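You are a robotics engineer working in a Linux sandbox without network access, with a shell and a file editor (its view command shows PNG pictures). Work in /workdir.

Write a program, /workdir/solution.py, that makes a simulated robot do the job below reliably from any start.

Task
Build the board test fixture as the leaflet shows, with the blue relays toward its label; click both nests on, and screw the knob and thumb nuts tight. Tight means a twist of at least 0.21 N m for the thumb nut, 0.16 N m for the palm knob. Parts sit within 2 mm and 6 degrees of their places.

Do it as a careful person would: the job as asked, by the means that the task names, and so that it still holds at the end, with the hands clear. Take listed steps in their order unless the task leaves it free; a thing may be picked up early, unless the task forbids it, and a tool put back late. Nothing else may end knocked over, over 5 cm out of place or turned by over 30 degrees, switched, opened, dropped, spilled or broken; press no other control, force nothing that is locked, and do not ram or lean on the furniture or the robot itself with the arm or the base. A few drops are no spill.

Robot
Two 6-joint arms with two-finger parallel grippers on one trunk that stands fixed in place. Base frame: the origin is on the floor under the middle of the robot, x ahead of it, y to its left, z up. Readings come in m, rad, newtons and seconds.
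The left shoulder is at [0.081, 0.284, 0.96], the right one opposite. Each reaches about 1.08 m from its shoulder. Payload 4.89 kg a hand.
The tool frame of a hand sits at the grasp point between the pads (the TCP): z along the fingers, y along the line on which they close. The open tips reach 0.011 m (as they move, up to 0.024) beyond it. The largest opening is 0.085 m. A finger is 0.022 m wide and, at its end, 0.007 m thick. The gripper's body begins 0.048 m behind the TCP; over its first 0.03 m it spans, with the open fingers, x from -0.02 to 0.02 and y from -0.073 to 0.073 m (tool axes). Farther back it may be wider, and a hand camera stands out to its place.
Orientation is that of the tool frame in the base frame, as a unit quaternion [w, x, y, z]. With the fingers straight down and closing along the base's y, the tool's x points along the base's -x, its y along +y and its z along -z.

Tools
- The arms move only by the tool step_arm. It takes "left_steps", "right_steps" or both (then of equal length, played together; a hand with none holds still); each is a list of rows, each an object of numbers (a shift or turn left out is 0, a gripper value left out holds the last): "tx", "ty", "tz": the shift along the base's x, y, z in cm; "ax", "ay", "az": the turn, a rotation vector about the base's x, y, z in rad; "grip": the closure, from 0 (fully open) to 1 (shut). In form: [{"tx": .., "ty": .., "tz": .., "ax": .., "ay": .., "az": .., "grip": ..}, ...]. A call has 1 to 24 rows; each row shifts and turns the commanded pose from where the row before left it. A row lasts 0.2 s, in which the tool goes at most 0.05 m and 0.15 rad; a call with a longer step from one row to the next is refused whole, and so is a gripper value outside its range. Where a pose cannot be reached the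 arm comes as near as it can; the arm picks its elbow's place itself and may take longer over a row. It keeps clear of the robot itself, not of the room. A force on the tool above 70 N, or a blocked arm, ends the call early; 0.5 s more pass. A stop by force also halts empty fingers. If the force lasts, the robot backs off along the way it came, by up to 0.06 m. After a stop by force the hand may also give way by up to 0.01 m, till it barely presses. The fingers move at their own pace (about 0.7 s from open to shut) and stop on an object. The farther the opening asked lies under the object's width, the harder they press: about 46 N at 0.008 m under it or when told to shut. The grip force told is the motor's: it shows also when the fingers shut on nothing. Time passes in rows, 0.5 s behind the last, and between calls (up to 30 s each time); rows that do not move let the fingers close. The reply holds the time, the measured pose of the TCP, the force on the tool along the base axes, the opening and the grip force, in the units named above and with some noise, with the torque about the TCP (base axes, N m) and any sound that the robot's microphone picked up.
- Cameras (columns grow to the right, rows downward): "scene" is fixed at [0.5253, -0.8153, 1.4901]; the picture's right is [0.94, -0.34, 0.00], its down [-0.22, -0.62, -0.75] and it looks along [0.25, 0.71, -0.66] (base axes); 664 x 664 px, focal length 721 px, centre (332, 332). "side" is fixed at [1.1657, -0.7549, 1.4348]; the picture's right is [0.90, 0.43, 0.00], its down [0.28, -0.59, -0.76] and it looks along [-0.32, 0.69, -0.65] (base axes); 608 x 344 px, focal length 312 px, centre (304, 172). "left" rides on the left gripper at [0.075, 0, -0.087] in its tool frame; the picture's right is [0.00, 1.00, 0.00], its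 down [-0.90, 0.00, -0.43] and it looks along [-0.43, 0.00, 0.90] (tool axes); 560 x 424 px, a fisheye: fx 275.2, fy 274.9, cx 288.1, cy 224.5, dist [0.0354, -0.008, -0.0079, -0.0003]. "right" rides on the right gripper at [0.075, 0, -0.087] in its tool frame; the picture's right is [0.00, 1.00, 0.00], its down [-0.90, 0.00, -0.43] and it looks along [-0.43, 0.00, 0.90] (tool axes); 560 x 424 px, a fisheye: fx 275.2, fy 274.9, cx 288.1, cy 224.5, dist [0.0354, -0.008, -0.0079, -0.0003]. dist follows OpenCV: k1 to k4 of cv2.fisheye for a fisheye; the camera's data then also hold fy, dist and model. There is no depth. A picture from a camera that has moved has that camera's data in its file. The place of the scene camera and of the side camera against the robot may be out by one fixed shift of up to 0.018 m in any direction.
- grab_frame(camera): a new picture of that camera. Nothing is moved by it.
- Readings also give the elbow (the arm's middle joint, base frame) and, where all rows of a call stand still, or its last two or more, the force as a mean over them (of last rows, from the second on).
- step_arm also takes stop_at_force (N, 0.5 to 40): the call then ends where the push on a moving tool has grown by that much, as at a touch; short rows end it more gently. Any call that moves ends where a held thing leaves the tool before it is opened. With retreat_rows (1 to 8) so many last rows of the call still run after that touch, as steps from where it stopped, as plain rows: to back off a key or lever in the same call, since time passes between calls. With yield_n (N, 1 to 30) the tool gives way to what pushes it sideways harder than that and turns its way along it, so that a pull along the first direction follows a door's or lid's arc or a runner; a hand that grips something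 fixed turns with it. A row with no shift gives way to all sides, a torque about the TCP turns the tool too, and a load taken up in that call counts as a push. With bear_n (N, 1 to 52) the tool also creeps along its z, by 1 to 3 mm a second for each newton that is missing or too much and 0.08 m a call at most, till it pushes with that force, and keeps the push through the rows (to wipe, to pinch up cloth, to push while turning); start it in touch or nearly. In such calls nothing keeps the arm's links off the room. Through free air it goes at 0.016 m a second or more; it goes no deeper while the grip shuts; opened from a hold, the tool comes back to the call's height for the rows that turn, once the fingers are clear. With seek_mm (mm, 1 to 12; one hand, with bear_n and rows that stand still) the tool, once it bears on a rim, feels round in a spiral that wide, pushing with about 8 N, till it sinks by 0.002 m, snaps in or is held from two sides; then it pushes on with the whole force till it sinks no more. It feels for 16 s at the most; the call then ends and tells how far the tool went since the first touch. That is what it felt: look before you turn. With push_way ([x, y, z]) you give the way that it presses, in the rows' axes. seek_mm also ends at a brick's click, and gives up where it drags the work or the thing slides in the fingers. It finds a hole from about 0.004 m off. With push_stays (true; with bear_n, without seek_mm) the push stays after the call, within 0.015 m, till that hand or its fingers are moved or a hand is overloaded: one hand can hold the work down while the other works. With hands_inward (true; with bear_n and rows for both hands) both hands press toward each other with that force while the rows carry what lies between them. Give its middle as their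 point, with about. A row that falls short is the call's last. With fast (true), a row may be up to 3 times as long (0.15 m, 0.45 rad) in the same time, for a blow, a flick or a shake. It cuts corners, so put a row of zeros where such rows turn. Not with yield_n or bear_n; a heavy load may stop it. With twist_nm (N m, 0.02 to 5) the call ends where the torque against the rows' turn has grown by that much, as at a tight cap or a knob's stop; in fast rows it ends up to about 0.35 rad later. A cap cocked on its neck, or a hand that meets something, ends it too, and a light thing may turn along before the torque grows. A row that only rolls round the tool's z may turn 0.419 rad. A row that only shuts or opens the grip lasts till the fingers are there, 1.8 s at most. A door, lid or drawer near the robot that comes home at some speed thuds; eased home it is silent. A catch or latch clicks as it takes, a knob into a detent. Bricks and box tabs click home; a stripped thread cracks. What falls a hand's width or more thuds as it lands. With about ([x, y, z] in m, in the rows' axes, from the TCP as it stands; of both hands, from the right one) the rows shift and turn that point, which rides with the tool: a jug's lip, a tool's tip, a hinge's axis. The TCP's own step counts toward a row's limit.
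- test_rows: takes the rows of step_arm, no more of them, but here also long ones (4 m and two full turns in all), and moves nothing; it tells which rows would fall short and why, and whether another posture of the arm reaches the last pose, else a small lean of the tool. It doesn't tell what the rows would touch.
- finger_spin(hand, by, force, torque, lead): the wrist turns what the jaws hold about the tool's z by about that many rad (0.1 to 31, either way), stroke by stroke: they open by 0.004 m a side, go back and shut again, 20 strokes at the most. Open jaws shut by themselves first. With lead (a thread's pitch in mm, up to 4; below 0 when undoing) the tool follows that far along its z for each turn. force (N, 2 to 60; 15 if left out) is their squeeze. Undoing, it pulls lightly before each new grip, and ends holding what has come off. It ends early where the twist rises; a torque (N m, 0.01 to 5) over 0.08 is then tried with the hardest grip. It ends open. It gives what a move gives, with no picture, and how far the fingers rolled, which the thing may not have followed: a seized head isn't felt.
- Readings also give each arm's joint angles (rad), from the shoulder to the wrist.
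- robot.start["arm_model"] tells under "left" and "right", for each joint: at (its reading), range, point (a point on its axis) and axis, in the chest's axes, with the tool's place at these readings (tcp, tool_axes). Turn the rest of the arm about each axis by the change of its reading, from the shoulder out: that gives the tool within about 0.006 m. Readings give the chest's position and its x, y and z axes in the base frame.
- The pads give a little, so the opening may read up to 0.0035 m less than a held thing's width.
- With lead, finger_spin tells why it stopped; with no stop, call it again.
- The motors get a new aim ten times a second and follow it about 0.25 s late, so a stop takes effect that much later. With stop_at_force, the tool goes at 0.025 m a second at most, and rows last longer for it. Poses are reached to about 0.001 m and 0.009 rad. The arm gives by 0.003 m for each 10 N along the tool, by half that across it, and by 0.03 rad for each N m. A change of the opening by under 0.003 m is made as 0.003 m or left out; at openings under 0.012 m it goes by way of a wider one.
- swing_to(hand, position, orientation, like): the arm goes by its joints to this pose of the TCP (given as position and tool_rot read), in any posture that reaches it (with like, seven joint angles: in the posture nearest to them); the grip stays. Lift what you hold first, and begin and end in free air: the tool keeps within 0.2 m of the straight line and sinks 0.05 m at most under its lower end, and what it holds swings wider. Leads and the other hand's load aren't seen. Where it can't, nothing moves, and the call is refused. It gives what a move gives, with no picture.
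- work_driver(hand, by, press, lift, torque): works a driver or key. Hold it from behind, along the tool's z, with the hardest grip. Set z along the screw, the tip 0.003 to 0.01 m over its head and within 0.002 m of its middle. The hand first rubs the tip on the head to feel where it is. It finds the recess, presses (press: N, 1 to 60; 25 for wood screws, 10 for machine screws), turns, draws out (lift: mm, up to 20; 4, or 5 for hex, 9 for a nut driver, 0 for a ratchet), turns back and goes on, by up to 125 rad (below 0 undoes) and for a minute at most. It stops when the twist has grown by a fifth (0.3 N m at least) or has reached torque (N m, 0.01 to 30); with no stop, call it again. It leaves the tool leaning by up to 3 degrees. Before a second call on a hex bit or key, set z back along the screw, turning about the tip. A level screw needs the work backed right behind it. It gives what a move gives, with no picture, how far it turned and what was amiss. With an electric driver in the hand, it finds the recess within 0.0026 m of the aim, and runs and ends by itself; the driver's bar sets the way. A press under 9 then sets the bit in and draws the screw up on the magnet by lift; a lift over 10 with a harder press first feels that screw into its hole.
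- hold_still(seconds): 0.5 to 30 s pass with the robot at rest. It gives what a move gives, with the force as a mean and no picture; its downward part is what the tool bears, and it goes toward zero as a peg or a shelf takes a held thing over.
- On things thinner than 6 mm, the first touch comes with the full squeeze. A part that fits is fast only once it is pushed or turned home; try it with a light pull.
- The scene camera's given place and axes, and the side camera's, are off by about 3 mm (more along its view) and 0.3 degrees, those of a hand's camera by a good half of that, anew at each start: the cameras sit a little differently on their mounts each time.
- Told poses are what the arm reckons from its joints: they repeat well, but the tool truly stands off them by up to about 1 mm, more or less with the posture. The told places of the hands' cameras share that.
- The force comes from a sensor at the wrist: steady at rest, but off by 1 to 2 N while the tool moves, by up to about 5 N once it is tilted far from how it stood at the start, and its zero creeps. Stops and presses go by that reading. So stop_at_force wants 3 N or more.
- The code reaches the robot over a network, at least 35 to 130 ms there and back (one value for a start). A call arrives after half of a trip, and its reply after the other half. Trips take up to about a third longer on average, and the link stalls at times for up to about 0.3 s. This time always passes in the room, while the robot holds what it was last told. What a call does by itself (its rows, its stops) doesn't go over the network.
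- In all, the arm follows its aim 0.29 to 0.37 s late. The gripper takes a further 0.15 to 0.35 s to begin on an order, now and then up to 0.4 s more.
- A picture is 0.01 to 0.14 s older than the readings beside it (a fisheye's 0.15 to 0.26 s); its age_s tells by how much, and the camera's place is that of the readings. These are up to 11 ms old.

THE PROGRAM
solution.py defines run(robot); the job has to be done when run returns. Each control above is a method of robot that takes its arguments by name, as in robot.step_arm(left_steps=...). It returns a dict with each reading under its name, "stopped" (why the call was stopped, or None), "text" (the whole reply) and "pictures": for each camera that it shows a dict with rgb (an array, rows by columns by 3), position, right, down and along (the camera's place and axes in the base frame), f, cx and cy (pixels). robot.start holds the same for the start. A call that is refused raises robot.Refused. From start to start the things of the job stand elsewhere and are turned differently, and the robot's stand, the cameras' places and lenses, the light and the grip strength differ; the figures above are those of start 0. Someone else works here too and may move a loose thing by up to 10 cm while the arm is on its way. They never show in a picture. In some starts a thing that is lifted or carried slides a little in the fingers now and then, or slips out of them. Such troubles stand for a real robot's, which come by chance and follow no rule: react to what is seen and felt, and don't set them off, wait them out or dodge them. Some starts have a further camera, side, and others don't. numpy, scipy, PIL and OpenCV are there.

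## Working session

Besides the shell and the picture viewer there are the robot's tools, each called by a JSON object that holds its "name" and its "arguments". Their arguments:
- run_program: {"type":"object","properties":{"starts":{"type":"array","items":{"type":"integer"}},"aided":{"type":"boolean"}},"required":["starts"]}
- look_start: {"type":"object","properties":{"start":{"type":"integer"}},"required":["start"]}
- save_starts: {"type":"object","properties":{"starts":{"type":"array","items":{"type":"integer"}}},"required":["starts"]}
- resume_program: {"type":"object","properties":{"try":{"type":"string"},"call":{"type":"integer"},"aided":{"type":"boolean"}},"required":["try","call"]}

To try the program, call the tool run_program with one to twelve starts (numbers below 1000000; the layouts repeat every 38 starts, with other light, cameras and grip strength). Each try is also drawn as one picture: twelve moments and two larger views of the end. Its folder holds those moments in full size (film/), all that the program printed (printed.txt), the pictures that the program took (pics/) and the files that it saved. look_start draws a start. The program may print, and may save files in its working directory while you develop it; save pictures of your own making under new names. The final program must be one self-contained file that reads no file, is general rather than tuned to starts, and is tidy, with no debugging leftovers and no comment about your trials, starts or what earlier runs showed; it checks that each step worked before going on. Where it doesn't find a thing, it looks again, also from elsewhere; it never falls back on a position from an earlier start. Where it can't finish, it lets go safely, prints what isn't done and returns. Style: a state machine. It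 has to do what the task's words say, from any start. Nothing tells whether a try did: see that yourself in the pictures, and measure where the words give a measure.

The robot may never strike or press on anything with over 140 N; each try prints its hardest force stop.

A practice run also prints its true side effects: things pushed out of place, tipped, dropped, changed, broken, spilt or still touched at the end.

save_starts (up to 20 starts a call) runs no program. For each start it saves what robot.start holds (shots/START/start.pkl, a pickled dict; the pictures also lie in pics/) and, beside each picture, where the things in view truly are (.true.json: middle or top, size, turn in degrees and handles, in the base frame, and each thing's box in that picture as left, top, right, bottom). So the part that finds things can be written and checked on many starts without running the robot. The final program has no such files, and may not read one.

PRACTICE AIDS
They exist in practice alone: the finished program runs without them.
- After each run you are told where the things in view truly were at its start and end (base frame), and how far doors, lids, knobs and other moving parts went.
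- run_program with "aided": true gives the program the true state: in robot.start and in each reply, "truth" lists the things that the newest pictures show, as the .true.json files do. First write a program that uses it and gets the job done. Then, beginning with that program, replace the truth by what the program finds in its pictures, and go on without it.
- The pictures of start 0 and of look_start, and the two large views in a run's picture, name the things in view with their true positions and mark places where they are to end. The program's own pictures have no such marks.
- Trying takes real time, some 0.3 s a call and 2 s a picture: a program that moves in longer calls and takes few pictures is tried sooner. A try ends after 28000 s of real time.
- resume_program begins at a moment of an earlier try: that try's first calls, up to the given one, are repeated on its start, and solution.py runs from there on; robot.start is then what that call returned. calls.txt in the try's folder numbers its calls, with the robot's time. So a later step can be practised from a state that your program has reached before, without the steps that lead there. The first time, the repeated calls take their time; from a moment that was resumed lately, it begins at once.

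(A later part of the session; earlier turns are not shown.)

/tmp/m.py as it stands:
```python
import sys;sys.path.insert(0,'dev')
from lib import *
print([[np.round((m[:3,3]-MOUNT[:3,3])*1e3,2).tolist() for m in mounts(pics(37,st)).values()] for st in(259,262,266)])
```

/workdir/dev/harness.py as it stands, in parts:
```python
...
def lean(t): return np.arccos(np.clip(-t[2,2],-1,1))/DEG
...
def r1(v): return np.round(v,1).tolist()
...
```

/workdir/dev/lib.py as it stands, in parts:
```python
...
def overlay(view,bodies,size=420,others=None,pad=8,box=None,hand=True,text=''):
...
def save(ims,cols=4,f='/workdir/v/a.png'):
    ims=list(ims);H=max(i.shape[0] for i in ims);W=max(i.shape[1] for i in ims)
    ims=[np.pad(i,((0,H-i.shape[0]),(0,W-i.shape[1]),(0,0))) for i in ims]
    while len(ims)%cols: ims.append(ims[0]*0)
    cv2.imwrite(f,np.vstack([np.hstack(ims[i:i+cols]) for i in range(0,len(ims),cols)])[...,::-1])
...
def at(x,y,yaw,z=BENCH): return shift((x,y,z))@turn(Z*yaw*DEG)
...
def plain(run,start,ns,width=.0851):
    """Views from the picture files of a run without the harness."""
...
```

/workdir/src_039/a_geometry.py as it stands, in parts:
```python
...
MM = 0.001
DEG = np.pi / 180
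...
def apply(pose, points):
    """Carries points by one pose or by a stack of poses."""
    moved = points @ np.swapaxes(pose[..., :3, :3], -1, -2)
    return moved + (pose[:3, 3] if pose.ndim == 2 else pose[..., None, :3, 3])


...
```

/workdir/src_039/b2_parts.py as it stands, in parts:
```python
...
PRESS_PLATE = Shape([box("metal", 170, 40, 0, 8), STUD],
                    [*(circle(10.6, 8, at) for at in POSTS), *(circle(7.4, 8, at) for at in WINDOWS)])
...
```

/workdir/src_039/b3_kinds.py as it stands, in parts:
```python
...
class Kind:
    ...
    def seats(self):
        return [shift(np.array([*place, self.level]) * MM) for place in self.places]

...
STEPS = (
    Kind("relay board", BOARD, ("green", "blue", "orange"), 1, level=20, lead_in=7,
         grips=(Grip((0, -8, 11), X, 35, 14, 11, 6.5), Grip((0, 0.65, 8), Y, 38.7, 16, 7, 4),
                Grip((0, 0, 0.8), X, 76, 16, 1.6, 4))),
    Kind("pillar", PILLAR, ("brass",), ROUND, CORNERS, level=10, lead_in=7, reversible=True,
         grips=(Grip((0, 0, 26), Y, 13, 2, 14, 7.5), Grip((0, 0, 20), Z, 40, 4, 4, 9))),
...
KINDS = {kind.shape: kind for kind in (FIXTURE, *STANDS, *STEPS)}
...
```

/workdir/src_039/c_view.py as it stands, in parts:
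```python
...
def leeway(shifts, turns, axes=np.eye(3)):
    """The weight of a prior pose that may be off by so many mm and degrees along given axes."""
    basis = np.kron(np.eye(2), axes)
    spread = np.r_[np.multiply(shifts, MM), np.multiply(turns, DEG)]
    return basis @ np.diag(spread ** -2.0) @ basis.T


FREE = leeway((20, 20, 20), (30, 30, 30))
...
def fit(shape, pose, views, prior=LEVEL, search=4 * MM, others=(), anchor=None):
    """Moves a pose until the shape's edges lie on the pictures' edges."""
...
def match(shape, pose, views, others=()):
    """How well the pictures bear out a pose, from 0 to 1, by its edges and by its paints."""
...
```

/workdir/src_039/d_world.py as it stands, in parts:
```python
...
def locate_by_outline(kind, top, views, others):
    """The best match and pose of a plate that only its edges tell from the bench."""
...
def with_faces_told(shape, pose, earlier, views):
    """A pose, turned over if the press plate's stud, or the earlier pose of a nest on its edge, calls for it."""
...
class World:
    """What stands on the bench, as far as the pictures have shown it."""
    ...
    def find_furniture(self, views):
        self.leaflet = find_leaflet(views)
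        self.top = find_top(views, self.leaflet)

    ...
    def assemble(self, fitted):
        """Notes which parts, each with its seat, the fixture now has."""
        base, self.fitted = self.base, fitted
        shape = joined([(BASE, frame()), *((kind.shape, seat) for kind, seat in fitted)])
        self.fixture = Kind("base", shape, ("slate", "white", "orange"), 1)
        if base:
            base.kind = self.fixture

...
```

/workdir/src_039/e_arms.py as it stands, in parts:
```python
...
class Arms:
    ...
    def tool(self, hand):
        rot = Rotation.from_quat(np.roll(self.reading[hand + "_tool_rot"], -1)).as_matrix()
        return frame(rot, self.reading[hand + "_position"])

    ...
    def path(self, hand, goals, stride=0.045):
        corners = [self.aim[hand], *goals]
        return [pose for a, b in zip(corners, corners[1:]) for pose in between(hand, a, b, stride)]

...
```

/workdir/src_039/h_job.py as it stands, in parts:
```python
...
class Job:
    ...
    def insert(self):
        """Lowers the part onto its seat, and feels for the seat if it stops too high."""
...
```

```bash
cd /workdir && sed -n 150,176p src/d_world.py; cat > /tmp/t.py <<'E'
import sys;sys.path.insert(0,'dev')
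from harness import *
W=World();K=KINDS[PRESS_PLATE]
V0=plain(39,282,range(2,45));W.find_furniture(V0)
W.assemble([(k,s) for k in STEPS[:6] for s in k.seats()])
ims=[]
for ns,last in (((440,444),449),((459,461),465),((475,477),481)):
    V=plain(39,282,ns);B=fit(W.fixture.shape,at(.659,-.088,93,.7395),V,leeway((5,5,1),(.2,.2,2)));O=[(W.fixture.shape,B)]
    s,p=locate_by_outline(K,W.top,V,O);p=with_faces_told(PRESS_PLATE,p,p,V)
    print(ns,round(s,2),r1(apply(p,4*MM*Z)*1e3),round(np.arccos(p[2,2])/DEG))
    v=plain(39,282,[last],.05)[0];q=fit(PRESS_PLATE,p,V+[v],FREE,5*MM,O);print('   ',r1(apply(q,4*MM*Z)*1e3),round(np.arccos(q[2,2])/DEG),match(PRESS_PLATE,q,V+[v],O),r1(v.tool[:3,3]*1e3),lean(v.tool))
    ims+=[overlay(x,[(PRESS_PLATE,p)],400,O) for x in V+[v]]
save(ims,3)
E
python3 /tmp/t.py; python3 dev/m.py v/b.png 1 2 - runs/040_start282/pics/453_right.png runs/040_start282/pics/456_right.png
```

```text
            outside = (np.abs(own) - kind.shape.corners.max(0)[:2]).max(-1)
            holes = np.any([np.linalg.norm(own / MM - at, axis=-1) < 5 for at in POSTS + WINDOWS], 0)
            sides = [mean_under(edge, (np.abs(outside) < 2.5 * MM) & (own[..., 1] * side > 0)) for side in (1, -1)]
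            scores = (np.minimum(*sides) + 0.3 * (sum(sides) + mean_under(edge, holes))
                      + mean_under(paint * (1 - edge), outside < -6 * MM))
            _, score, _, (column, row) = cv2.minMaxLoc(scores)
            trials.append((score, top @ shift((xs[row + 32], ys[column + 32], level)) @ turn(Z * yaw)))
    return [pose for _, pose in ranked(trials)]


def mean_under(image, mask):
    return cv2.matchTemplate(np.float32(image), np.float32(mask / mask.sum()), cv2.TM_CCORR)


def locate_by_outline(kind, top, views, others):
    """The best match and pose of a plate that only its edges tell from the bench."""
    poses = [pose for pose in outlines(kind, top, views) if share_in_sight(kind.shape, pose, views, others) > 0.5]
    find = 0, None
    for _ in range(4):
        if poses and find[0] < CERTAIN:
            near = [np.linalg.norm((pose - poses[0])[:2, 3]) < 0.06 for pose in poses]
            clearest = best_views(views, poses[0][:3, 3])
            rough = best(settle(kind, poses[k], clearest, others) for k in np.flatnonzero(near)[:4])
            find = best([find, jolted(kind, *rough, clearest, others)])
            poses = [pose for pose, tried in zip(poses, near) if not tried]
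    return find

(440, 444) 0.85 [599.8, -106.9, 754.7] 35
    [599.9, -106.8, 755.3] 35 0.8510168945337955 [587.9, -63.9, 810.4] 27.770509253113268
(459, 461) 0.92 [596.6, -106.7, 753.3] 30
    [596.6, -106.8, 753.5] 30 0.9322965718629217 [586.4, -106.8, 808.7] 26.212174542565307
(475, 477) 0.89 [594.8, -107.7, 753.5] 25
    [595.1, -107.3, 753.5] 29 0.8902194709996224 [586.6, -107.4, 808.3] 24.351463413723955
```

View /workdir/v/b.png

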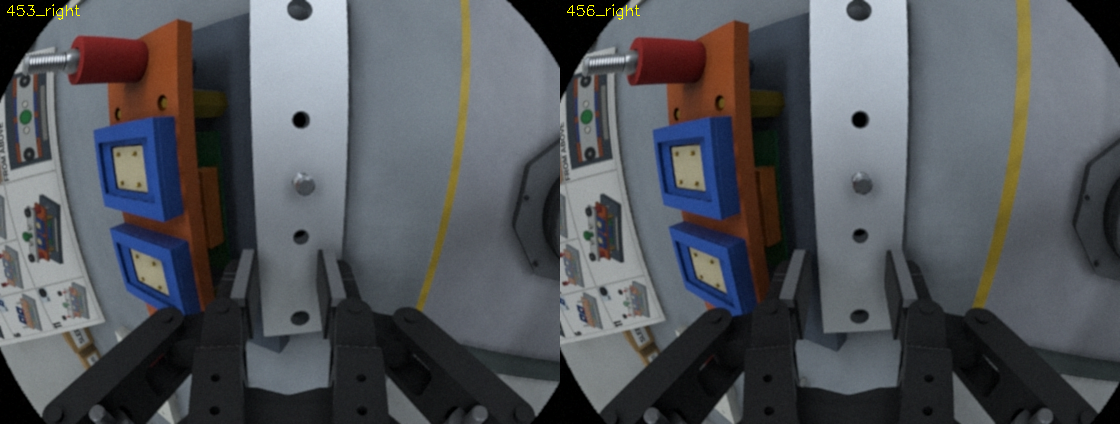

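```bash
cd /workdir; cat src/a_geometry.py src/g_turning.py
```

```text
"""Builds the board test fixture.

Every thing on the bench has a simple solid model. The hand cameras find the things by colour and
then fit the models to the edges in their pictures. A height map of the bench serves to choose
hand, grip and lean for each part. The state machine, class Job, is at the end of the file.
"""
import itertools
from contextlib import contextmanager
from dataclasses import dataclass, replace
from functools import cached_property, lru_cache

import cv2
import numpy as np
from scipy.spatial.transform import Rotation

MM = 0.001
DEG = np.pi / 180
X, Y, Z = np.eye(3)
HANDS = ("left", "right")
BENCH, BENCH_HALVES = 0.74, np.array([0.64, 0.32])
UNTRACKED = "plain"


# ---------------------------------------------------------------- poses

def unit(v):
    return v / np.maximum(np.linalg.norm(v, axis=-1, keepdims=True), 1e-12)


def frame(rot=np.eye(3), at=(0, 0, 0)):
    pose = np.eye(4)
    pose[:3, :3], pose[:3, 3] = rot, at
    return pose


def shift(by):
    return frame(at=by)


def raised(pose, height):
    return shift(Z * height) @ pose


def turn(vector):
    return frame(cv2.Rodrigues(np.asarray(vector, float))[0])


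def turned_over(height):
    """The pose that swaps top and bottom of a body of some height."""
    return raised(turn(Y * np.pi), height)


def inverse(pose):
    return np.linalg.inv(pose)


def apply(pose, points):
    """Carries points by one pose or by a stack of poses."""
    moved = points @ np.swapaxes(pose[..., :3, :3], -1, -2)
    return moved + (pose[:3, 3] if pose.ndim == 2 else pose[..., None, :3, 3])


def nudged(pose, step):
    """Shifts a pose and turns it about its own origin, in the outer axes."""
    return frame(turn(step[3:6])[:3, :3] @ pose[:3, :3], pose[:3, 3] + step[:3])


def gap(a, b):
    """The step that nudges pose a into pose b."""
    spin = Rotation.from_matrix(b[:3, :3] @ a[:3, :3].T).as_rotvec()
    return np.r_[b[:3, 3] - a[:3, 3], spin]


def aligned(pose, own_axis, direction):
    """Turns a pose the shortest way until one of its axes points along direction."""
    now = pose[:3, :3] @ own_axis
    about = np.cross(now, direction)
    angle = np.arctan2(np.linalg.norm(about), now @ direction)
    return nudged(pose, np.r_[0, 0, 0, unit(about) * angle])


def grid(*axes):
    return np.stack(np.meshgrid(*axes, indexing="ij"), -1).reshape(-1, len(axes))


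def ramp(value, zero, one):
    return np.clip((value - zero) / (one - zero), 0, 1)


# ---------------------------------------------------------------- shapes

class Solid:
    """A convex body of one paint, given as a stack of rings of corners."""

    def __init__(self, rings, paint):
        self.rings, self.paint = np.asarray(rings, float) * MM, paint
        self.corners = self.rings.reshape(-1, 3)
        self.middle = (self.corners.min(0) + self.corners.max(0)) / 2
        self.radius = np.linalg.norm(self.corners - self.middle, axis=1).max()
        around = np.roll(self.rings, -1, 1) - self.rings
        self.sides = unit(np.cross(around[:-1], np.diff(self.rings, axis=0)))
        self.up = unit(np.cross(around[0, 0], around[0, 1]))
        self.normals = np.vstack([self.sides.reshape(-1, 3), -self.up, self.up])
        self.levels = (self.corners @ self.normals.T).max(0)

    def edges(self):
        """Yields both ends of each edge and the normals of the faces that meet there."""
        count = self.rings.shape[1]
        faces = [[-self.up] * count, *self.sides, [self.up] * count]
        for k, ring in enumerate(self.rings):
            for i in range(count):
                yield ring[i], ring[(i + 1) % count], faces[k][i], faces[k + 1][i]
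                if k:
                    yield self.rings[k - 1][i], ring[i], faces[k][i - 1], faces[k][i]

    @cached_property
    def patches(self):
        """Groups of points whose hulls make up the solid, each small enough to stay convex in a fisheye."""
        if self.radius < 0.1:
            return self.corners[None]
        slices = np.linspace(self.rings[:, [0, 3]], self.rings[:, [1, 2]], 9).reshape(9, -1, 3)
        return np.concatenate([slices[:-1], slices[1:]], 1)

    def contains(self, points):
        return (points @ self.normals.T < self.levels).all(-1)

    def entry(self, origins, rays):
        """How far each ray goes until it enters; infinite where it misses."""
        slope = rays @ self.normals.T
        slope = np.where(np.abs(slope) < 1e-9, 1e-9, slope)
        run = (self.levels - origins @ self.normals.T) / slope
        enters = np.where(slope < 0, run, 0).max(-1)
        leaves = np.where(slope > 0, run, np.inf).min(-1)
        return np.where(enters < leaves, enters, np.inf)


def rectangle(length, width, z, at=(0, 0)):
    return [(at[0] + i * length / 2, at[1] + j * width / 2, z)
            for i, j in ((1, 1), (-1, 1), (-1, -1), (1, -1))]


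def circle(diameter, z, at=(0, 0), sides=20):
    return [(at[0] + diameter / 2 * np.cos(a), at[1] + diameter / 2 * np.sin(a), z)
            for a in np.arange(sides) * 2 * np.pi / sides]


def box(paint, length, width, low, high, at=(0, 0)):
    return Solid([rectangle(length, width, z, at) for z in (low, high)], paint)


def hollow_box(paint, length, width, low, high, hole_length, hole_width):
    ends = [box(paint, (length - hole_length) / 2, hole_width, low, high, (side * (length + hole_length) / 4, 0))
            for side in (1, -1)]
    return ends + [box(paint, length, (width - hole_width) / 2, low, high, (0, side * (width + hole_width) / 4))
                   for side in (1, -1)]


def lathe(paint, profile, at=(0, 0), sides=20):
    """A turned body from pairs of height and diameter."""
    return Solid([circle(diameter, z, at, sides) for z, diameter in profile], paint)


class Shape:
    """Solids, plus flat outlines (holes, labels) that face the way they wind."""

    def __init__(self, solids, marks=(), spacing=None, creases=True):
        self.solids, self.marks = solids, marks
        self.corners = np.vstack([solid.corners for solid in solids])
        self.middle = (self.corners.min(0) + self.corners.max(0)) / 2
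        self.radius = np.linalg.norm(self.corners - self.middle, axis=1).max()
        spacing = spacing or self.radius / 22.2 + 0.5 * MM
        edges = [(*edge, solid.paint) for solid in solids if solid.paint != UNTRACKED
                 for edge in solid.edges()]
        for mark in marks:
            mark = np.asarray(mark) * MM
            facing = unit(np.cross(mark[1] - mark[0], mark[2] - mark[1]))
            edges += [(a, b, facing, facing, "mark") for a, b in zip(mark, np.roll(mark, -1, 0))]
        samples = []
        for a, b, *rest in edges:
            count = int(np.linalg.norm(b - a) / spacing) + 1
            samples += [(a + (b - a) * (k + 0.5) / count, unit(b - a), *rest) for k in range(count)]
        columns = list(map(np.array, zip(*samples)))
        real = ~self._seams(*columns)
        self.points, self.along, self.face_a, self.face_b, self.paint = (column[real] for column in columns)
        self.marked = self.paint == "mark"
        self.sharp = creases & ((self.face_a * self.face_b).sum(1) < 0.6)

    def _seams(self, points, along, face_a, face_b, paint):
        """The edge points at which a solid goes on flush into another of its paint."""
        filled = 0
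        for a, b in itertools.product((0.04 * MM, -0.04 * MM), repeat=2):
            beside = points + a * face_a + b * face_b
            filled += np.any([solid.contains(beside) & (paint == solid.paint) for solid in self.solids], 0)
        return (np.abs((face_a * face_b).sum(1)) < 0.1) & (filled % 2 == 0)


def joined(bodies):
    """One shape made of several (shape, pose)."""
    solids = [Solid(apply(pose, solid.rings) / MM, solid.paint) for shape, pose in bodies for solid in shape.solids]
    marks = [apply(pose, np.multiply(mark, MM)) / MM for shape, pose in bodies for mark in shape.marks]
    return Shape(solids, marks)


@lru_cache(64)
def cloud(shape, spacing=4 * MM):
    """Points spread over the edges and faces of a shape."""
    points = []
    for solid in shape.solids:
        points += [np.linspace(a, b, int(np.linalg.norm(b - a) / spacing) + 2) for a, b, _, _ in solid.edges()]
        lattice = grid(*(np.arange(values.min(), values.max(), spacing) for values in solid.corners.T))
        outside = lattice @ solid.normals.T - solid.levels
        depth = outside.max(1, keepdims=True)
        points.append((lattice - depth * solid.normals[outside.argmax(1)])[np.abs(depth[:, 0] / spacing + 0.49) < 0.5])
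    return np.unique(np.vstack(points).round(4), axis=0)


def distance_to(bodies, points):
    """Roughly how far points lie outside the bench and some (shape, pose); negative inside."""
    distance = points[:, 2] - BENCH
    for shape, pose in bodies:
        local = apply(inverse(pose), points)
        for solid in shape.solids if np.linalg.norm(local - shape.middle, axis=1).min() < shape.radius + 0.01 else ():
            distance = np.minimum(distance, (local @ solid.normals.T - solid.levels).max(1))
    return distance


def first_hits(bodies, eye, rays):
    """For each ray: distance, paint and index of the first (shape, pose) that it meets."""
    depth = np.full(len(rays), np.inf)
    paint = np.full(len(rays), "", "U8")
    owner = np.full(len(rays), -1)
    for index, (shape, pose) in enumerate(bodies):
        origin, local = apply(inverse(pose), eye), rays @ pose[:3, :3]

        def passing(ball):
            offset = ball.middle - origin
            slack = offset @ offset - ball.radius ** 2
            return np.flatnonzero(local @ offset > (np.sqrt(slack) if slack > 0 else -1))

        for solid in shape.solids if len(passing(shape)) else ():
            near = passing(solid)
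            if len(near):
                run = solid.entry(origin, local[near])
                closer = run < depth[near]
                near = near[closer]
                depth[near], paint[near], owner[near] = run[closer], solid.paint, index
    return depth, paint, owner


# ---------------------------------------------------------------- turning a knob or nut

FINE_STEP = STROKE_STEP / 2
LEAD_PER_RAD = 1.1 * MM / (2 * np.pi)
GIVE_PER_NEWTON = np.array([0.07, 0.07, 0.15]) * MM
TWIST_RESERVE = 0.24


class Turning:
    """A hand at a knob or nut, which it turns either way along a stroke, taking a new grip where that ends."""

    def __init__(self, arms, hand, kind, stroke):
        self.arms, self.hand, self.kind, self.width = arms, hand, kind, kind.grips[0].width
        fine = [nudged(a, gap(a, b) * share) for a, b in zip(stroke, stroke[1:]) for share in (0, 0.5)]
        self.poses = np.array([raised(pose, (len(fine) - k) * FINE_STEP * LEAD_PER_RAD) for k, pose in enumerate(fine)])
        self.at = self.turned = 0
        self.idle, self.give = None, np.zeros(3)

    def spin(self, depth):
        """Runs the part down a length of free thread, fast and with a light grip."""
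        goal, pace = self.turned + int(depth / LEAD_PER_RAD / FINE_STEP), 6 if self.poses[0, 2, 2] < -0.999 else 2
        while goal - self.turned > 6 and not self.turn(goal - self.turned, pace, 3.3 * MM, twist_nm=0.25):
            pass
        self.open()

    def drive(self, twist):
        """Turns on, in small steps wherever the thread resists, until the wrist feels about that twist at rest."""
        wary, farthest = 6, self.turned + 60 / FINE_STEP
        while self.turned < farthest:
            stopped = self.turn(1) if wary else self.turn(20, twist_nm=0.15)
            if self.twist() >= twist:
                return
            straining = abs(self.twist()) > 0.2
            wary = 9 if stopped or straining else max(wary - 1, 0)
            twist -= 0.001 * straining
        raise Setback(f"the {self.kind.name} does not tighten")

    def ease(self, angle):
        """Turns back by an angle, counted from where the part is no longer tight."""
        start, farthest = self.turned, self.turned - 20 / FINE_STEP
        while self.turned > max(start - angle / FINE_STEP, farthest):
            self.turn(-8)
            start = self.turned if abs(self.twist()) > 0.25 else start

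    def tighten(self):
        """Tightens the part and tells whether it took its due twist to turn it back a little on the way."""
        self.drive(self.kind.twist + TWIST_RESERVE)
        for _ in range(8):
            if self.twist() > -self.kind.twist:
                self.turn(-1)
        held = self.twist() <= -self.kind.twist
        self.drive(self.kind.twist + TWIST_RESERVE)
        return held

    def twist(self):
        return (self.arms.wrench(self.hand) - self.idle)[5]

    def turn(self, steps, pace=2, squeeze=10 * MM, **options):
        """Turns by up to some fine steps, giving way to what pushes the hand, and tells whether it was stopped."""
        first, last = (0, len(self.poses) - 1)[::np.sign(steps)]
        if abs(last - self.at) < min(abs(steps), 3):
            self.open()
            self.roll(first, pace)
            if np.abs(gap(self.poses[first], self.arms.tool(self.hand))[:3]).max() > MM:
                self.roll(first)
            self.arms.expect_at(self.hand, self.poses[first], 2.5 * MM)
        if self.idle is None:
            self.pinch(squeeze)
        start, push = self.at, (self.arms.wrench(self.hand) - self.idle)[:3]
        self.give = np.clip(self.give + push * GIVE_PER_NEWTON, -2 * MM, 2 * MM)
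        stopped = self.roll(np.clip(start + steps, 0, len(self.poses) - 1), pace, **options)
        self.turned += (self.at - start) or np.sign(steps)
        return stopped

    def roll(self, to, pace=2, **options):
        way = pace if to > self.at else -pace
        poses = shift(self.give) @ self.poses[[*range(self.at + way, to, way), to, to]]
        stopped = self.arms.play({self.hand: poses}, fast=pace > 2, **options)
        behind = Posture(self.hand, self.poses).roll - Posture(self.hand, self.arms.tool(self.hand)).roll
        self.at = np.abs(behind).argmin() if stopped else to
        return stopped

    def pinch(self, squeeze):
        self.idle = self.arms.wrench(self.hand)
        self.arms.jaws(self.hand, self.width - squeeze)
        if self.arms.width(self.hand) < self.width - 4.5 * MM:
            raise Setback(f"the fingers missed the {self.kind.name}")

    def open(self):
        if self.idle is not None:
            self.arms.jaws(self.hand, self.width + 9 * MM)
        self.idle, self.give = None, np.zeros(3)
```

```bash
cd /workdir && cmp solution.py runs/039_start282/solution.py && echo same; python3 -m pyflakes solution.py 2>&1 | head
```

```text
same
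python3.13: No module named pyflakes
```

{"name": "run_program", "arguments": {"starts": [283,284,285,286,287,288,289,290,291,292,293,294]}}

```text
start 283: the program ran to its end; ended at 887 s after 525 calls; force stops 0; side effects: none; picture: runs/041_start283/film.png
truly, at the start (base frame, m): fixture base middle [0.575, -0.05, 0.791], turned -90.0 degrees; relay board middle [0.45, -0.487, 0.748], turned 74.0 degrees; brass pillar middle [0.438, 0.231, 0.76], turned 133.0 degrees; brass pillar middle [0.589, 0.168, 0.763], turned -180.0 degrees; brass pillar middle [0.54, 0.235, 0.76], turned -129.0 degrees; brass pillar middle [0.493, -0.08, 0.76], turned 63.0 degrees; probe plate middle [0.699, -0.3, 0.764], turned -84.0 degrees; press plate middle [0.609, -0.309, 0.769], turned -84.0 degrees; probe block middle [0.39, -0.045, 0.749], turned -154.0 degrees; spring sleeve middle [0.525, 0.366, 0.755], turned 115.0 degrees; presser pin middle [0.42, 0.165, 0.756], turned 11.0 degrees; probe block middle [0.706, -0.078, 0.749], turned 22.0 degrees; spring sleeve middle [0.501, 0.445, 0.755], turned -122.0 degrees; presser pin middle [0.497, 0.076, 0.756], turned -131.0 degrees; board nest middle [0.38, 0.293, 0.745], turned 163.0 degrees; thumb nut middle [0.645, -0.179, 0.747], turned -85.0 degrees
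truly, at the end (base frame, m): fixture base middle [0.575, -0.05, 0.791], turned -90.0 degrees; relay board middle [0.575, -0.05, 0.768], turned -90.0 degrees; brass pillar middle [0.594, -0.102, 0.77], turned -168.0 degrees; brass pillar middle [0.556, -0.102, 0.77], turned -149.0 degrees; brass pillar middle [0.594, 0.002, 0.77], turned -150.0 degrees; brass pillar middle [0.556, 0.002, 0.77], turned 79.0 degrees; probe plate middle [0.575, -0.051, 0.787], turned 90.0 degrees; press plate middle [0.609, -0.309, 0.769], turned -84.0 degrees; probe block middle [0.39, -0.045, 0.749], turned -154.0 degrees; spring sleeve middle [0.525, 0.366, 0.755], turned 115.0 degrees; presser pin middle [0.42, 0.165, 0.756], turned 11.0 degrees; probe block middle [0.576, -0.025, 0.79], turned 90.0 degrees; spring sleeve middle [0.501, 0.445, 0.755], turned -122.0 degrees; presser pin middle [0.497, 0.076, 0.756], turned -131.0 degrees; board nest middle [0.38, 0.293, 0.745], turned 163.0 degrees; thumb nut middle [0.645, -0.179, 0.747], turned -85.0 degrees
carry: the relay board slipped out
search: nothing found
search: nothing found
search: nothing found
Not done: probe block, nest, nest, sleeve, sleeve, press plate, presser pin, presser pin, palm knob, thumb nut, thumb nut, tightening the nuts

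start 284: the program ran to its end; ended at 1407 s after 760 calls; force stops 0; side effects: none; picture: runs/041_start284/film.png
truly, at the start (base frame, m): fixture base middle [0.779, -0.069, 0.791], turned -166.0 degrees; relay board middle [0.69, -0.297, 0.76], turned -108.0 degrees; brass pillar middle [0.724, 0.371, 0.76], turned 37.0 degrees; brass pillar middle [0.597, 0.282, 0.76], turned -95.0 degrees; brass pillar middle [0.836, 0.1, 0.76], turned 72.0 degrees; brass pillar middle [0.656, 0.204, 0.76], turned 24.0 degrees; probe plate middle [0.873, -0.253, 0.764], turned -91.0 degrees; press plate middle [0.783, -0.252, 0.769], turned -91.0 degrees; probe block middle [0.827, 0.48, 0.749], turned 0.0 degrees; spring sleeve middle [0.656, 0.448, 0.755], turned 22.0 degrees; presser pin middle [0.639, 0.002, 0.756], turned 2.0 degrees; probe block middle [0.666, 0.072, 0.749], turned 87.0 degrees; spring sleeve middle [0.555, -0.102, 0.755], turned 24.0 degrees; presser pin middle [0.934, 0.384, 0.756], turned -49.0 degrees; board nest middle [0.937, 0.305, 0.745], turned 155.0 degrees; thumb nut middle [0.969, -0.316, 0.747], turned 34.0 degrees
truly, at the end (base frame, m): fixture base middle [0.779, -0.069, 0.791], turned -166.0 degrees; relay board middle [0.779, -0.069, 0.768], turned -166.0 degrees; brass pillar middle [0.834, -0.075, 0.77], turned -121.0 degrees; brass pillar middle [0.724, -0.063, 0.77], turned -95.0 degrees; brass pillar middle [0.733, -0.1, 0.77], turned 59.0 degrees; probe plate middle [0.779, -0.069, 0.787], turned -166.0 degrees; press plate middle [0.779, -0.069, 0.83], turned -166.0 degrees; probe block middle [0.805, -0.063, 0.79], turned 14.0 degrees; spring sleeve middle [0.707, -0.087, 0.806], turned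 -19.0 degrees; presser pin middle [0.804, -0.063, 0.823], turned -2.0 degrees; probe block middle [0.754, -0.076, 0.79], turned 14.0 degrees; spring sleeve middle [0.851, -0.051, 0.806], turned 12.0 degrees; presser pin middle [0.753, -0.076, 0.823], turned -89.0 degrees; board nest middle [0.805, -0.063, 0.796], turned -166.0 degrees; thumb nut middle [0.851, -0.051, 0.836], turned -3.0 degrees; board nest middle [0.754, -0.076, 0.796], turned 14.0 degrees
grasp: the probe block has moved
The fixture is built.

start 285: the program ran to its end; ended at 1383 s after 746 calls; force stops 0; side effects: none; picture: runs/041_start285/film.png
truly, at the start (base frame, m): fixture base middle [0.735, -0.046, 0.791], turned -116.0 degrees; relay board middle [0.488, -0.284, 0.748], turned -54.0 degrees; brass pillar middle [0.711, 0.298, 0.76], turned 154.0 degrees; brass pillar middle [0.849, 0.102, 0.76], turned -95.0 degrees; brass pillar middle [0.782, 0.187, 0.76], turned -140.0 degrees; brass pillar middle [0.601, 0.048, 0.76], turned -41.0 degrees; probe plate middle [0.782, -0.35, 0.764], turned -94.0 degrees; press plate middle [0.692, -0.344, 0.769], turned -94.0 degrees; probe block middle [0.503, 0.218, 0.749], turned 73.0 degrees; spring sleeve middle [0.576, 0.218, 0.755], turned -26.0 degrees; presser pin middle [0.58, -0.128, 0.756], turned 39.0 degrees; probe block middle [0.609, 0.334, 0.749], turned -53.0 degrees; spring sleeve middle [0.889, 0.21, 0.755], turned 68.0 degrees; presser pin middle [0.831, 0.208, 0.756], turned 130.0 degrees; board nest middle [0.513, 0.383, 0.745], turned 32.0 degrees; thumb nut middle [0.631, -0.513, 0.747], turned -10.0 degrees
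truly, at the end (base frame, m): fixture base middle [0.735, -0.046, 0.791], turned -116.0 degrees; relay board middle [0.735, -0.046, 0.768], turned -116.0 degrees; brass pillar middle [0.73, -0.101, 0.77], turned 174.0 degrees; brass pillar middle [0.695, -0.085, 0.77], turned -160.0 degrees; brass pillar middle [0.741, 0.009, 0.77], turned -100.0 degrees; brass pillar middle [0.775, -0.008, 0.77], turned -69.0 degrees; probe plate middle [0.735, -0.046, 0.787], turned 64.0 degrees; press plate middle [0.735, -0.046, 0.83], turned -116.0 degrees; probe block middle [0.724, -0.07, 0.79], turned -116.0 degrees; presser pin middle [0.723, -0.07, 0.823], turned 53.0 degrees; probe block middle [0.746, -0.023, 0.79], turned 64.0 degrees; spring sleeve middle [0.703, -0.113, 0.806], turned 39.0 degrees; presser pin middle [0.746, -0.023, 0.823], turned 157.0 degrees; board nest middle [0.746, -0.023, 0.796], turned 64.0 degrees; thumb nut middle [0.703, -0.113, 0.836], turned -29.0 degrees; board nest middle [0.724, -0.07, 0.796], turned 64.0 degrees
The fixture is built.

start 286: the program ran to its end; ended at 1319 s after 721 calls; force stops 0; side effects: none; picture: runs/041_start286/film.png
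truly, at the start (base frame, m): fixture base middle [0.617, -0.394, 0.791], turned 61.0 degrees; relay board middle [0.419, -0.457, 0.76], turned 10.0 degrees; brass pillar middle [0.862, -0.054, 0.76], turned 13.0 degrees; brass pillar middle [0.833, -0.42, 0.76], turned -34.0 degrees; brass pillar middle [0.682, -0.133, 0.76], turned 112.0 degrees; brass pillar middle [0.61, -0.562, 0.76], turned -60.0 degrees; probe plate middle [0.553, -0.696, 0.764], turned -130.0 degrees; press plate middle [0.485, -0.638, 0.769], turned -130.0 degrees; probe block middle [0.883, -0.004, 0.749], turned -60.0 degrees; spring sleeve middle [0.719, -0.285, 0.755], turned 156.0 degrees; presser pin middle [0.991, -0.272, 0.756], turned 23.0 degrees; probe block middle [1.013, -0.404, 0.749], turned -40.0 degrees; spring sleeve middle [0.81, -0.07, 0.755], turned 114.0 degrees; presser pin middle [0.893, -0.418, 0.756], turned 109.0 degrees; board nest middle [0.759, -0.122, 0.745], turned 46.0 degrees; thumb nut middle [0.407, -0.473, 0.749], turned -102.0 degrees
truly, at the end (base frame, m): fixture base middle [0.618, -0.394, 0.791], turned 61.0 degrees; relay board middle [0.617, -0.394, 0.768], turned 61.0 degrees; brass pillar middle [0.626, -0.339, 0.77], turned 15.0 degrees; brass pillar middle [0.659, -0.358, 0.77], turned -104.0 degrees; brass pillar middle [0.609, -0.449, 0.77], turned 134.0 degrees; brass pillar middle [0.576, -0.43, 0.77], turned -110.0 degrees; probe plate middle [0.618, -0.394, 0.787], turned 61.0 degrees; press plate middle [0.617, -0.394, 0.83], turned 61.0 degrees; probe block middle [0.605, -0.417, 0.79], turned -119.0 degrees; spring sleeve middle [0.654, -0.329, 0.806], turned 158.0 degrees; presser pin middle [0.604, -0.416, 0.823], turned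 178.0 degrees; probe block middle [0.63, -0.371, 0.79], turned -119.0 degrees; spring sleeve middle [0.581, -0.458, 0.806], turned 84.0 degrees; presser pin middle [0.63, -0.371, 0.823], turned 135.0 degrees; board nest middle [0.605, -0.417, 0.797], turned 61.0 degrees; thumb nut middle [0.654, -0.329, 0.836], turned -127.0 degrees
grasp: the relay board has moved
The fixture is built.

start 287: the program ran to its end; ended at 1413 s after 765 calls; force stops 0; side effects: none; picture: runs/041_start287/film.png
truly, at the start (base frame, m): fixture base middle [0.665, -0.259, 0.791], turned -64.0 degrees; relay board middle [0.502, -0.745, 0.748], turned -94.0 degrees; brass pillar middle [0.844, -0.337, 0.771], turned 55.0 degrees; brass pillar middle [0.732, -0.449, 0.76], turned 141.0 degrees; brass pillar middle [0.829, -0.042, 0.76], turned 68.0 degrees; brass pillar middle [1.024, -0.321, 0.76], turned -128.0 degrees; probe plate middle [0.589, -0.597, 0.764], turned -142.0 degrees; press plate middle [0.534, -0.526, 0.769], turned -142.0 degrees; probe block middle [0.783, -0.156, 0.749], turned 75.0 degrees; spring sleeve middle [1.033, -0.233, 0.755], turned -31.0 degrees; presser pin middle [0.949, 0.002, 0.756], turned 173.0 degrees; probe block middle [0.809, -0.426, 0.749], turned -164.0 degrees; spring sleeve middle [0.795, -0.098, 0.755], turned 167.0 degrees; presser pin middle [0.972, -0.367, 0.756], turned 162.0 degrees; board nest middle [0.858, -0.344, 0.745], turned 135.0 degrees; thumb nut middle [0.376, -0.583, 0.747], turned -166.0 degrees
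truly, at the end (base frame, m): fixture base middle [0.666, -0.259, 0.791], turned -65.0 degrees; relay board middle [0.667, -0.259, 0.768], turned -66.0 degrees; brass pillar middle [0.627, -0.22, 0.77], turned 130.0 degrees; brass pillar middle [0.671, -0.314, 0.77], turned 127.0 degrees; brass pillar middle [0.705, -0.298, 0.77], turned 40.0 degrees; probe plate middle [0.666, -0.259, 0.787], turned 115.0 degrees; press plate middle [0.666, -0.259, 0.83], turned 115.0 degrees; probe block middle [0.655, -0.236, 0.79], turned -66.0 degrees; spring sleeve middle [0.635, -0.192, 0.806], turned -13.0 degrees; presser pin middle [0.655, -0.235, 0.823], turned 146.0 degrees; probe block middle [0.678, -0.283, 0.79], turned 115.0 degrees; spring sleeve middle [0.697, -0.326, 0.806], turned 146.0 degrees; presser pin middle [0.677, -0.283, 0.823], turned 100.0 degrees; board nest middle [0.677, -0.283, 0.796], turned 115.0 degrees; thumb nut middle [0.635, -0.192, 0.836], turned 92.0 degrees; board nest middle [0.655, -0.236, 0.796], turned -67.0 degrees
grasp: the sleeve has moved
The fixture is built.

start 288: the program ran to its end; ended at 1518 s after 785 calls; force stops 0; side effects: none; picture: runs/041_start288/film.png
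truly, at the start (base frame, m): fixture base middle [0.806, -0.06, 0.791], turned 140.0 degrees; relay board middle [0.528, -0.359, 0.748], turned 68.0 degrees; brass pillar middle [0.559, 0.385, 0.76], turned -17.0 degrees; brass pillar middle [0.756, 0.281, 0.76], turned -49.0 degrees; brass pillar middle [0.68, 0.358, 0.76], turned -24.0 degrees; brass pillar middle [0.794, 0.106, 0.76], turned 6.0 degrees; probe plate middle [0.803, -0.319, 0.764], turned -90.0 degrees; press plate middle [0.713, -0.32, 0.769], turned -90.0 degrees; probe block middle [0.819, 0.149, 0.749], turned 0.0 degrees; spring sleeve middle [0.558, 0.006, 0.755], turned 87.0 degrees; presser pin middle [0.784, 0.37, 0.756], turned 81.0 degrees; probe block middle [0.54, 0.215, 0.749], turned -85.0 degrees; spring sleeve middle [0.55, -0.04, 0.755], turned -155.0 degrees; presser pin middle [0.562, 0.08, 0.756], turned 128.0 degrees; board nest middle [0.626, -0.028, 0.745], turned -79.0 degrees; thumb nut middle [0.909, -0.443, 0.747], turned -165.0 degrees
truly, at the end (base frame, m): fixture base middle [0.806, -0.06, 0.791], turned 140.0 degrees; relay board middle [0.806, -0.06, 0.768], turned 140.0 degrees; brass pillar middle [0.858, -0.079, 0.77], turned 147.0 degrees; brass pillar middle [0.754, -0.042, 0.77], turned -129.0 degrees; brass pillar middle [0.778, -0.013, 0.77], turned -41.0 degrees; brass pillar middle [0.834, -0.108, 0.77], turned -21.0 degrees; probe plate middle [0.806, -0.061, 0.787], turned 141.0 degrees; press plate middle [0.805, -0.061, 0.83], turned -40.0 degrees; probe block middle [0.786, -0.044, 0.79], turned -40.0 degrees; spring sleeve middle [0.748, -0.014, 0.806], turned 98.0 degrees; presser pin middle [0.786, -0.044, 0.823], turned 18.0 degrees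; probe block middle [0.826, -0.077, 0.79], turned -39.0 degrees; spring sleeve middle [0.863, -0.108, 0.806], turned -174.0 degrees; presser pin middle [0.826, -0.077, 0.823], turned 128.0 degrees; board nest middle [0.826, -0.077, 0.796], turned 141.0 degrees; thumb nut middle [0.863, -0.108, 0.836], turned 116.0 degrees
carry: the thumb nut slipped out
The fixture is built.

start 289: the program ran to its end; ended at 1373 s after 742 calls; force stops 0; side effects: none; picture: runs/041_start289/film.png
truly, at the start (base frame, m): fixture base middle [0.599, -0.299, 0.791], turned -97.0 degrees; relay board middle [0.383, -0.702, 0.748], turned -111.0 degrees; brass pillar middle [0.808, -0.078, 0.76], turned 134.0 degrees; brass pillar middle [0.875, -0.031, 0.771], turned 73.0 degrees; brass pillar middle [0.649, -0.146, 0.76], turned 143.0 degrees; brass pillar middle [0.807, -0.278, 0.76], turned -100.0 degrees; probe plate middle [0.625, -0.638, 0.764], turned -126.0 degrees; press plate middle [0.552, -0.585, 0.769], turned -126.0 degrees; probe block middle [0.983, 0.037, 0.749], turned 142.0 degrees; spring sleeve middle [0.88, -0.503, 0.755], turned -89.0 degrees; presser pin middle [0.84, -0.181, 0.756], turned 84.0 degrees; probe block middle [0.941, -0.08, 0.749], turned -144.0 degrees; spring sleeve middle [0.85, -0.111, 0.755], turned 80.0 degrees; presser pin middle [0.991, -0.015, 0.756], turned 118.0 degrees; board nest middle [0.869, -0.046, 0.745], turned -135.0 degrees; thumb nut middle [0.431, -0.434, 0.747], turned -36.0 degrees
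truly, at the end (base frame, m): fixture base middle [0.599, -0.299, 0.791], turned -97.0 degrees; relay board middle [0.599, -0.299, 0.768], turned -97.0 degrees; brass pillar middle [0.587, -0.245, 0.77], turned 158.0 degrees; brass pillar middle [0.611, -0.353, 0.77], turned -156.0 degrees; brass pillar middle [0.624, -0.25, 0.77], turned 129.0 degrees; brass pillar middle [0.573, -0.348, 0.77], turned -148.0 degrees; probe plate middle [0.599, -0.299, 0.787], turned -97.0 degrees; press plate middle [0.599, -0.299, 0.83], turned -97.0 degrees; probe block middle [0.596, -0.325, 0.79], turned 83.0 degrees; spring sleeve middle [0.59, -0.373, 0.806], turned -87.0 degrees; presser pin middle [0.603, -0.273, 0.823], turned 90.0 degrees; probe block middle [0.603, -0.273, 0.79], turned -98.0 degrees; spring sleeve middle [0.608, -0.226, 0.806], turned 80.0 degrees; presser pin middle [0.596, -0.325, 0.823], turned 7.0 degrees; board nest middle [0.602, -0.273, 0.797], turned -98.0 degrees; thumb nut middle [0.589, -0.372, 0.836], turned -105.0 degrees
grasp: the probe block has moved
The fixture is built.

start 290: the program ran to its end; ended at 1411 s after 729 calls; force stops 0; side effects: none; picture: runs/041_start290/film.png
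truly, at the start (base frame, m): fixture base middle [0.69, 0.081, 0.791], turned 9.0 degrees; relay board middle [0.618, -0.187, 0.748], turned -82.0 degrees; brass pillar middle [0.819, 0.21, 0.76], turned -24.0 degrees; brass pillar middle [0.951, 0.238, 0.76], turned 127.0 degrees; brass pillar middle [1.001, 0.15, 0.76], turned -115.0 degrees; brass pillar middle [0.745, 0.355, 0.746], turned 79.0 degrees; probe plate middle [0.896, -0.2, 0.764], turned -93.0 degrees; press plate middle [0.806, -0.195, 0.769], turned -93.0 degrees; probe block middle [0.793, 0.477, 0.749], turned -60.0 degrees; spring sleeve middle [0.893, 0.161, 0.755], turned 43.0 degrees; presser pin middle [0.95, 0.39, 0.756], turned 109.0 degrees; probe block middle [0.687, 0.483, 0.749], turned 63.0 degrees; spring sleeve middle [0.896, 0.066, 0.755], turned -104.0 degrees; presser pin middle [0.819, 0.163, 0.756], turned 151.0 degrees; board nest middle [0.709, 0.248, 0.745], turned -34.0 degrees; thumb nut middle [0.931, -0.352, 0.747], turned 67.0 degrees
truly, at the end (base frame, m): fixture base middle [0.69, 0.081, 0.791], turned 9.0 degrees; relay board middle [0.691, 0.081, 0.768], turned 9.0 degrees; brass pillar middle [0.642, 0.054, 0.77], turned -37.0 degrees; brass pillar middle [0.739, 0.108, 0.77], turned 99.0 degrees; brass pillar middle [0.745, 0.07, 0.77], turned -89.0 degrees; brass pillar middle [0.636, 0.091, 0.77], turned 84.0 degrees; probe plate middle [0.69, 0.08, 0.787], turned -171.0 degrees; press plate middle [0.69, 0.081, 0.83], turned -171.0 degrees; probe block middle [0.665, 0.076, 0.79], turned 9.0 degrees; spring sleeve middle [0.617, 0.069, 0.806], turned 24.0 degrees; presser pin middle [0.716, 0.085, 0.823], turned 81.0 degrees; probe block middle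 [0.716, 0.085, 0.79], turned 9.0 degrees; spring sleeve middle [0.764, 0.093, 0.806], turned -112.0 degrees; presser pin middle [0.665, 0.076, 0.823], turned 121.0 degrees; board nest middle [0.665, 0.076, 0.797], turned 9.0 degrees; thumb nut middle [0.763, 0.093, 0.836], turned 103.0 degrees
The fixture is built.

start 291: the program ran to its end; ended at 1612 s after 776 calls; force stops 0; side effects: none; picture: runs/041_start291/film.png
truly, at the start (base frame, m): fixture base middle [0.875, -0.05, 0.791], turned -90.0 degrees; relay board middle [0.943, -0.563, 0.748], turned 57.0 degrees; brass pillar middle [0.771, 0.436, 0.76], turned -79.0 degrees; brass pillar middle [0.953, 0.067, 0.76], turned 118.0 degrees; brass pillar middle [0.729, -0.049, 0.76], turned 124.0 degrees; brass pillar middle [0.762, -0.07, 0.76], turned -91.0 degrees; probe plate middle [0.982, -0.335, 0.764], turned -89.0 degrees; press plate middle [0.892, -0.337, 0.769], turned -89.0 degrees; probe block middle [0.691, 0.315, 0.749], turned 45.0 degrees; spring sleeve middle [0.669, -0.197, 0.755], turned 29.0 degrees; presser pin middle [0.782, 0.244, 0.756], turned -51.0 degrees; probe block middle [0.965, -0.128, 0.749], turned 105.0 degrees; spring sleeve middle [0.904, 0.079, 0.755], turned 99.0 degrees; presser pin middle [0.988, 0.012, 0.756], turned 5.0 degrees; board nest middle [0.733, 0.017, 0.745], turned 0.0 degrees; thumb nut middle [0.924, -0.523, 0.747], turned -68.0 degrees
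truly, at the end (base frame, m): fixture base middle [0.875, -0.05, 0.791], turned -90.0 degrees; relay board middle [0.875, -0.05, 0.768], turned -90.0 degrees; brass pillar middle [0.856, -0.102, 0.77], turned 119.0 degrees; brass pillar middle [0.856, 0.002, 0.77], turned -133.0 degrees; brass pillar middle [0.894, -0.102, 0.77], turned -134.0 degrees; brass pillar middle [0.894, 0.002, 0.77], turned -106.0 degrees; probe plate middle [0.875, -0.051, 0.787], turned -90.0 degrees; press plate middle [0.875, -0.05, 0.83], turned -90.0 degrees; probe block middle [0.875, -0.025, 0.79], turned 90.0 degrees; spring sleeve middle [0.875, -0.124, 0.806], turned 38.0 degrees; presser pin middle [0.875, -0.024, 0.823], turned 45.0 degrees; probe block middle [0.875, -0.077, 0.79], turned 90.0 degrees; spring sleeve middle [0.875, 0.024, 0.806], turned 129.0 degrees; presser pin middle [0.875, -0.076, 0.823], turned 60.0 degrees; board nest middle [0.875, -0.077, 0.797], turned 90.0 degrees; thumb nut middle [0.875, -0.124, 0.836], turned -117.0 degrees
The fixture is built.

start 292: the program ran to its end; ended at 1396 s after 778 calls; force stops 0; side effects: none; picture: runs/041_start292/film.png
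truly, at the start (base frame, m): fixture base middle [0.713, -0.096, 0.791], turned 147.0 degrees; relay board middle [0.488, -0.026, 0.748], turned 140.0 degrees; brass pillar middle [0.578, 0.071, 0.76], turned 21.0 degrees; brass pillar middle [0.818, 0.089, 0.76], turned 175.0 degrees; brass pillar middle [0.75, 0.343, 0.76], turned -53.0 degrees; brass pillar middle [0.698, 0.362, 0.76], turned -35.0 degrees; probe plate middle [0.767, -0.306, 0.764], turned -95.0 degrees; press plate middle [0.677, -0.298, 0.769], turned -95.0 degrees; probe block middle [0.49, 0.139, 0.749], turned 109.0 degrees; spring sleeve middle [0.565, 0.239, 0.755], turned -162.0 degrees; presser pin middle [0.584, 0.438, 0.756], turned 141.0 degrees; probe block middle [0.628, 0.08, 0.749], turned 109.0 degrees; spring sleeve middle [0.511, 0.264, 0.755], turned 35.0 degrees; presser pin middle [0.844, 0.202, 0.756], turned 20.0 degrees; board nest middle [0.547, -0.08, 0.745], turned -90.0 degrees; thumb nut middle [0.572, -0.482, 0.747], turned 85.0 degrees
truly, at the end (base frame, m): fixture base middle [0.713, -0.096, 0.791], turned 147.0 degrees; relay board middle [0.712, -0.096, 0.768], turned 147.0 degrees; brass pillar middle [0.767, -0.109, 0.77], turned -1.0 degrees; brass pillar middle [0.659, -0.084, 0.77], turned 162.0 degrees; brass pillar middle [0.746, -0.141, 0.77], turned -63.0 degrees; brass pillar middle [0.679, -0.052, 0.77], turned -41.0 degrees; probe plate middle [0.713, -0.097, 0.787], turned 147.0 degrees; press plate middle [0.713, -0.097, 0.83], turned 147.0 degrees; probe block middle [0.735, -0.111, 0.79], turned 147.0 degrees; spring sleeve middle [0.65, -0.056, 0.806], turned 167.0 degrees; presser pin middle [0.691, -0.083, 0.823], turned 180.0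 degrees; probe block middle [0.691, -0.083, 0.79], turned 147.0 degrees; spring sleeve middle [0.775, -0.137, 0.806], turned 4.0 degrees; presser pin middle [0.735, -0.111, 0.823], turned 30.0 degrees; board nest middle [0.735, -0.111, 0.796], turned -33.0 degrees; thumb nut middle [0.775, -0.137, 0.836], turned 74.0 degrees
carry: the probe block slipped out
The fixture is built.

start 293: the program ran to its end; ended at 1468 s after 763 calls; force stops 0; side effects: none; picture: runs/041_start293/film.png
truly, at the start (base frame, m): fixture base middle [0.624, -0.06, 0.791], turned -175.0 degrees; relay board middle [0.651, -0.459, 0.748], turned 74.0 degrees; brass pillar middle [0.566, 0.382, 0.76], turned -146.0 degrees; brass pillar middle [0.832, 0.131, 0.76], turned -174.0 degrees; brass pillar middle [0.634, 0.42, 0.76], turned 92.0 degrees; brass pillar middle [0.738, 0.379, 0.76], turned 98.0 degrees; probe plate middle [0.786, -0.294, 0.764], turned -85.0 degrees; press plate middle [0.696, -0.301, 0.769], turned -85.0 degrees; probe block middle [0.477, 0.101, 0.749], turned -147.0 degrees; spring sleeve middle [0.468, -0.08, 0.755], turned -87.0 degrees; presser pin middle [0.504, 0.281, 0.756], turned -124.0 degrees; probe block middle [0.666, 0.055, 0.749], turned -44.0 degrees; spring sleeve middle [0.533, 0.18, 0.755], turned -156.0 degrees; presser pin middle [0.592, 0.112, 0.756], turned -26.0 degrees; board nest middle [0.792, 0.059, 0.745], turned 44.0 degrees; thumb nut middle [0.707, -0.164, 0.747], turned 7.0 degrees
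truly, at the end (base frame, m): fixture base middle [0.624, -0.06, 0.791], turned -176.0 degrees; relay board middle [0.623, -0.061, 0.768], turned -176.0 degrees; brass pillar middle [0.677, -0.075, 0.77], turned 4.0 degrees; brass pillar middle [0.573, -0.084, 0.77], turned 140.0 degrees; probe plate middle [0.624, -0.061, 0.787], turned 4.0 degrees; press plate middle [0.624, -0.06, 0.83], turned 4.0 degrees; probe block middle [0.65, -0.059, 0.79], turned -175.0 degrees; spring sleeve middle [0.55, -0.066, 0.806], turned -92.0 degrees; presser pin middle [0.649, -0.058, 0.823], turned -143.0 degrees; probe block middle [0.598, -0.063, 0.79], turned 4.0 degrees; spring sleeve middle [0.697, -0.054, 0.806], turned 179.0 degrees; presser pin middle [0.598, -0.062, 0.823], turned -50.0 degrees; board nest middle [0.598, -0.063, 0.797], turned 4.0 degrees; thumb nut middle [0.697, -0.055, 0.836], turned -114.0 degrees; board nest middle [0.65, -0.059, 0.797], turned 5.0 degrees; thumb nut middle [0.55, -0.066, 0.836], turned 152.0 degrees
carry: the pillar slipped out
The fixture is built.

start 294: the program ran to its end; ended at 1552 s after 828 calls; force stops 0; side effects: none; picture: runs/041_start294/film.png
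truly, at the start (base frame, m): fixture base middle [0.777, -0.044, 0.791], turned 3.0 degrees; relay board middle [0.728, -0.301, 0.758], turned 138.0 degrees; brass pillar middle [0.79, 0.331, 0.76], turned 13.0 degrees; brass pillar middle [0.876, 0.392, 0.76], turned 86.0 degrees; brass pillar middle [0.777, 0.402, 0.76], turned -152.0 degrees; brass pillar middle [0.723, 0.406, 0.76], turned -178.0 degrees; probe plate middle [0.94, -0.363, 0.764], turned -103.0 degrees; press plate middle [0.852, -0.343, 0.769], turned -103.0 degrees; probe block middle [0.705, 0.177, 0.749], turned 50.0 degrees; spring sleeve middle [0.751, 0.112, 0.755], turned -36.0 degrees; presser pin middle [0.656, 0.055, 0.756], turned -170.0 degrees; probe block middle [0.913, -0.015, 0.749], turned 172.0 degrees; spring sleeve middle [0.79, 0.048, 0.755], turned 24.0 degrees; presser pin middle [0.622, 0.396, 0.756], turned 31.0 degrees; board nest middle [0.715, 0.237, 0.745], turned 1.0 degrees; thumb nut middle [0.757, -0.154, 0.747], turned 16.0 degrees
truly, at the end (base frame, m): fixture base middle [0.777, -0.044, 0.791], turned 3.0 degrees; relay board middle [0.778, -0.044, 0.768], turned 3.0 degrees; brass pillar middle [0.727, -0.067, 0.77], turned -28.0 degrees; brass pillar middle [0.724, -0.029, 0.77], turned -145.0 degrees; brass pillar middle [0.83, -0.06, 0.77], turned 153.0 degrees; brass pillar middle [0.828, -0.022, 0.77], turned 128.0 degrees; probe plate middle [0.777, -0.045, 0.787], turned -177.0 degrees; press plate middle [0.777, -0.045, 0.83], turned -177.0 degrees; probe block middle [0.752, -0.046, 0.79], turned 4.0 degrees; spring sleeve middle [0.703, -0.049, 0.806], turned -49.0 degrees; presser pin middle [0.751, -0.046, 0.823], turned 178.0 degrees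; probe block middle [0.804, -0.043, 0.79], turned 4.0 degrees; spring sleeve middle [0.851, -0.04, 0.806], turned 26.0 degrees; presser pin middle [0.803, -0.043, 0.823], turned 74.0 degrees; board nest middle [0.751, -0.046, 0.797], turned 4.0 degrees; thumb nut middle [0.703, -0.049, 0.836], turned -104.0 degrees
carry: the presser pin slipped out
carry: the thumb nut slipped out
The fixture is built.
```

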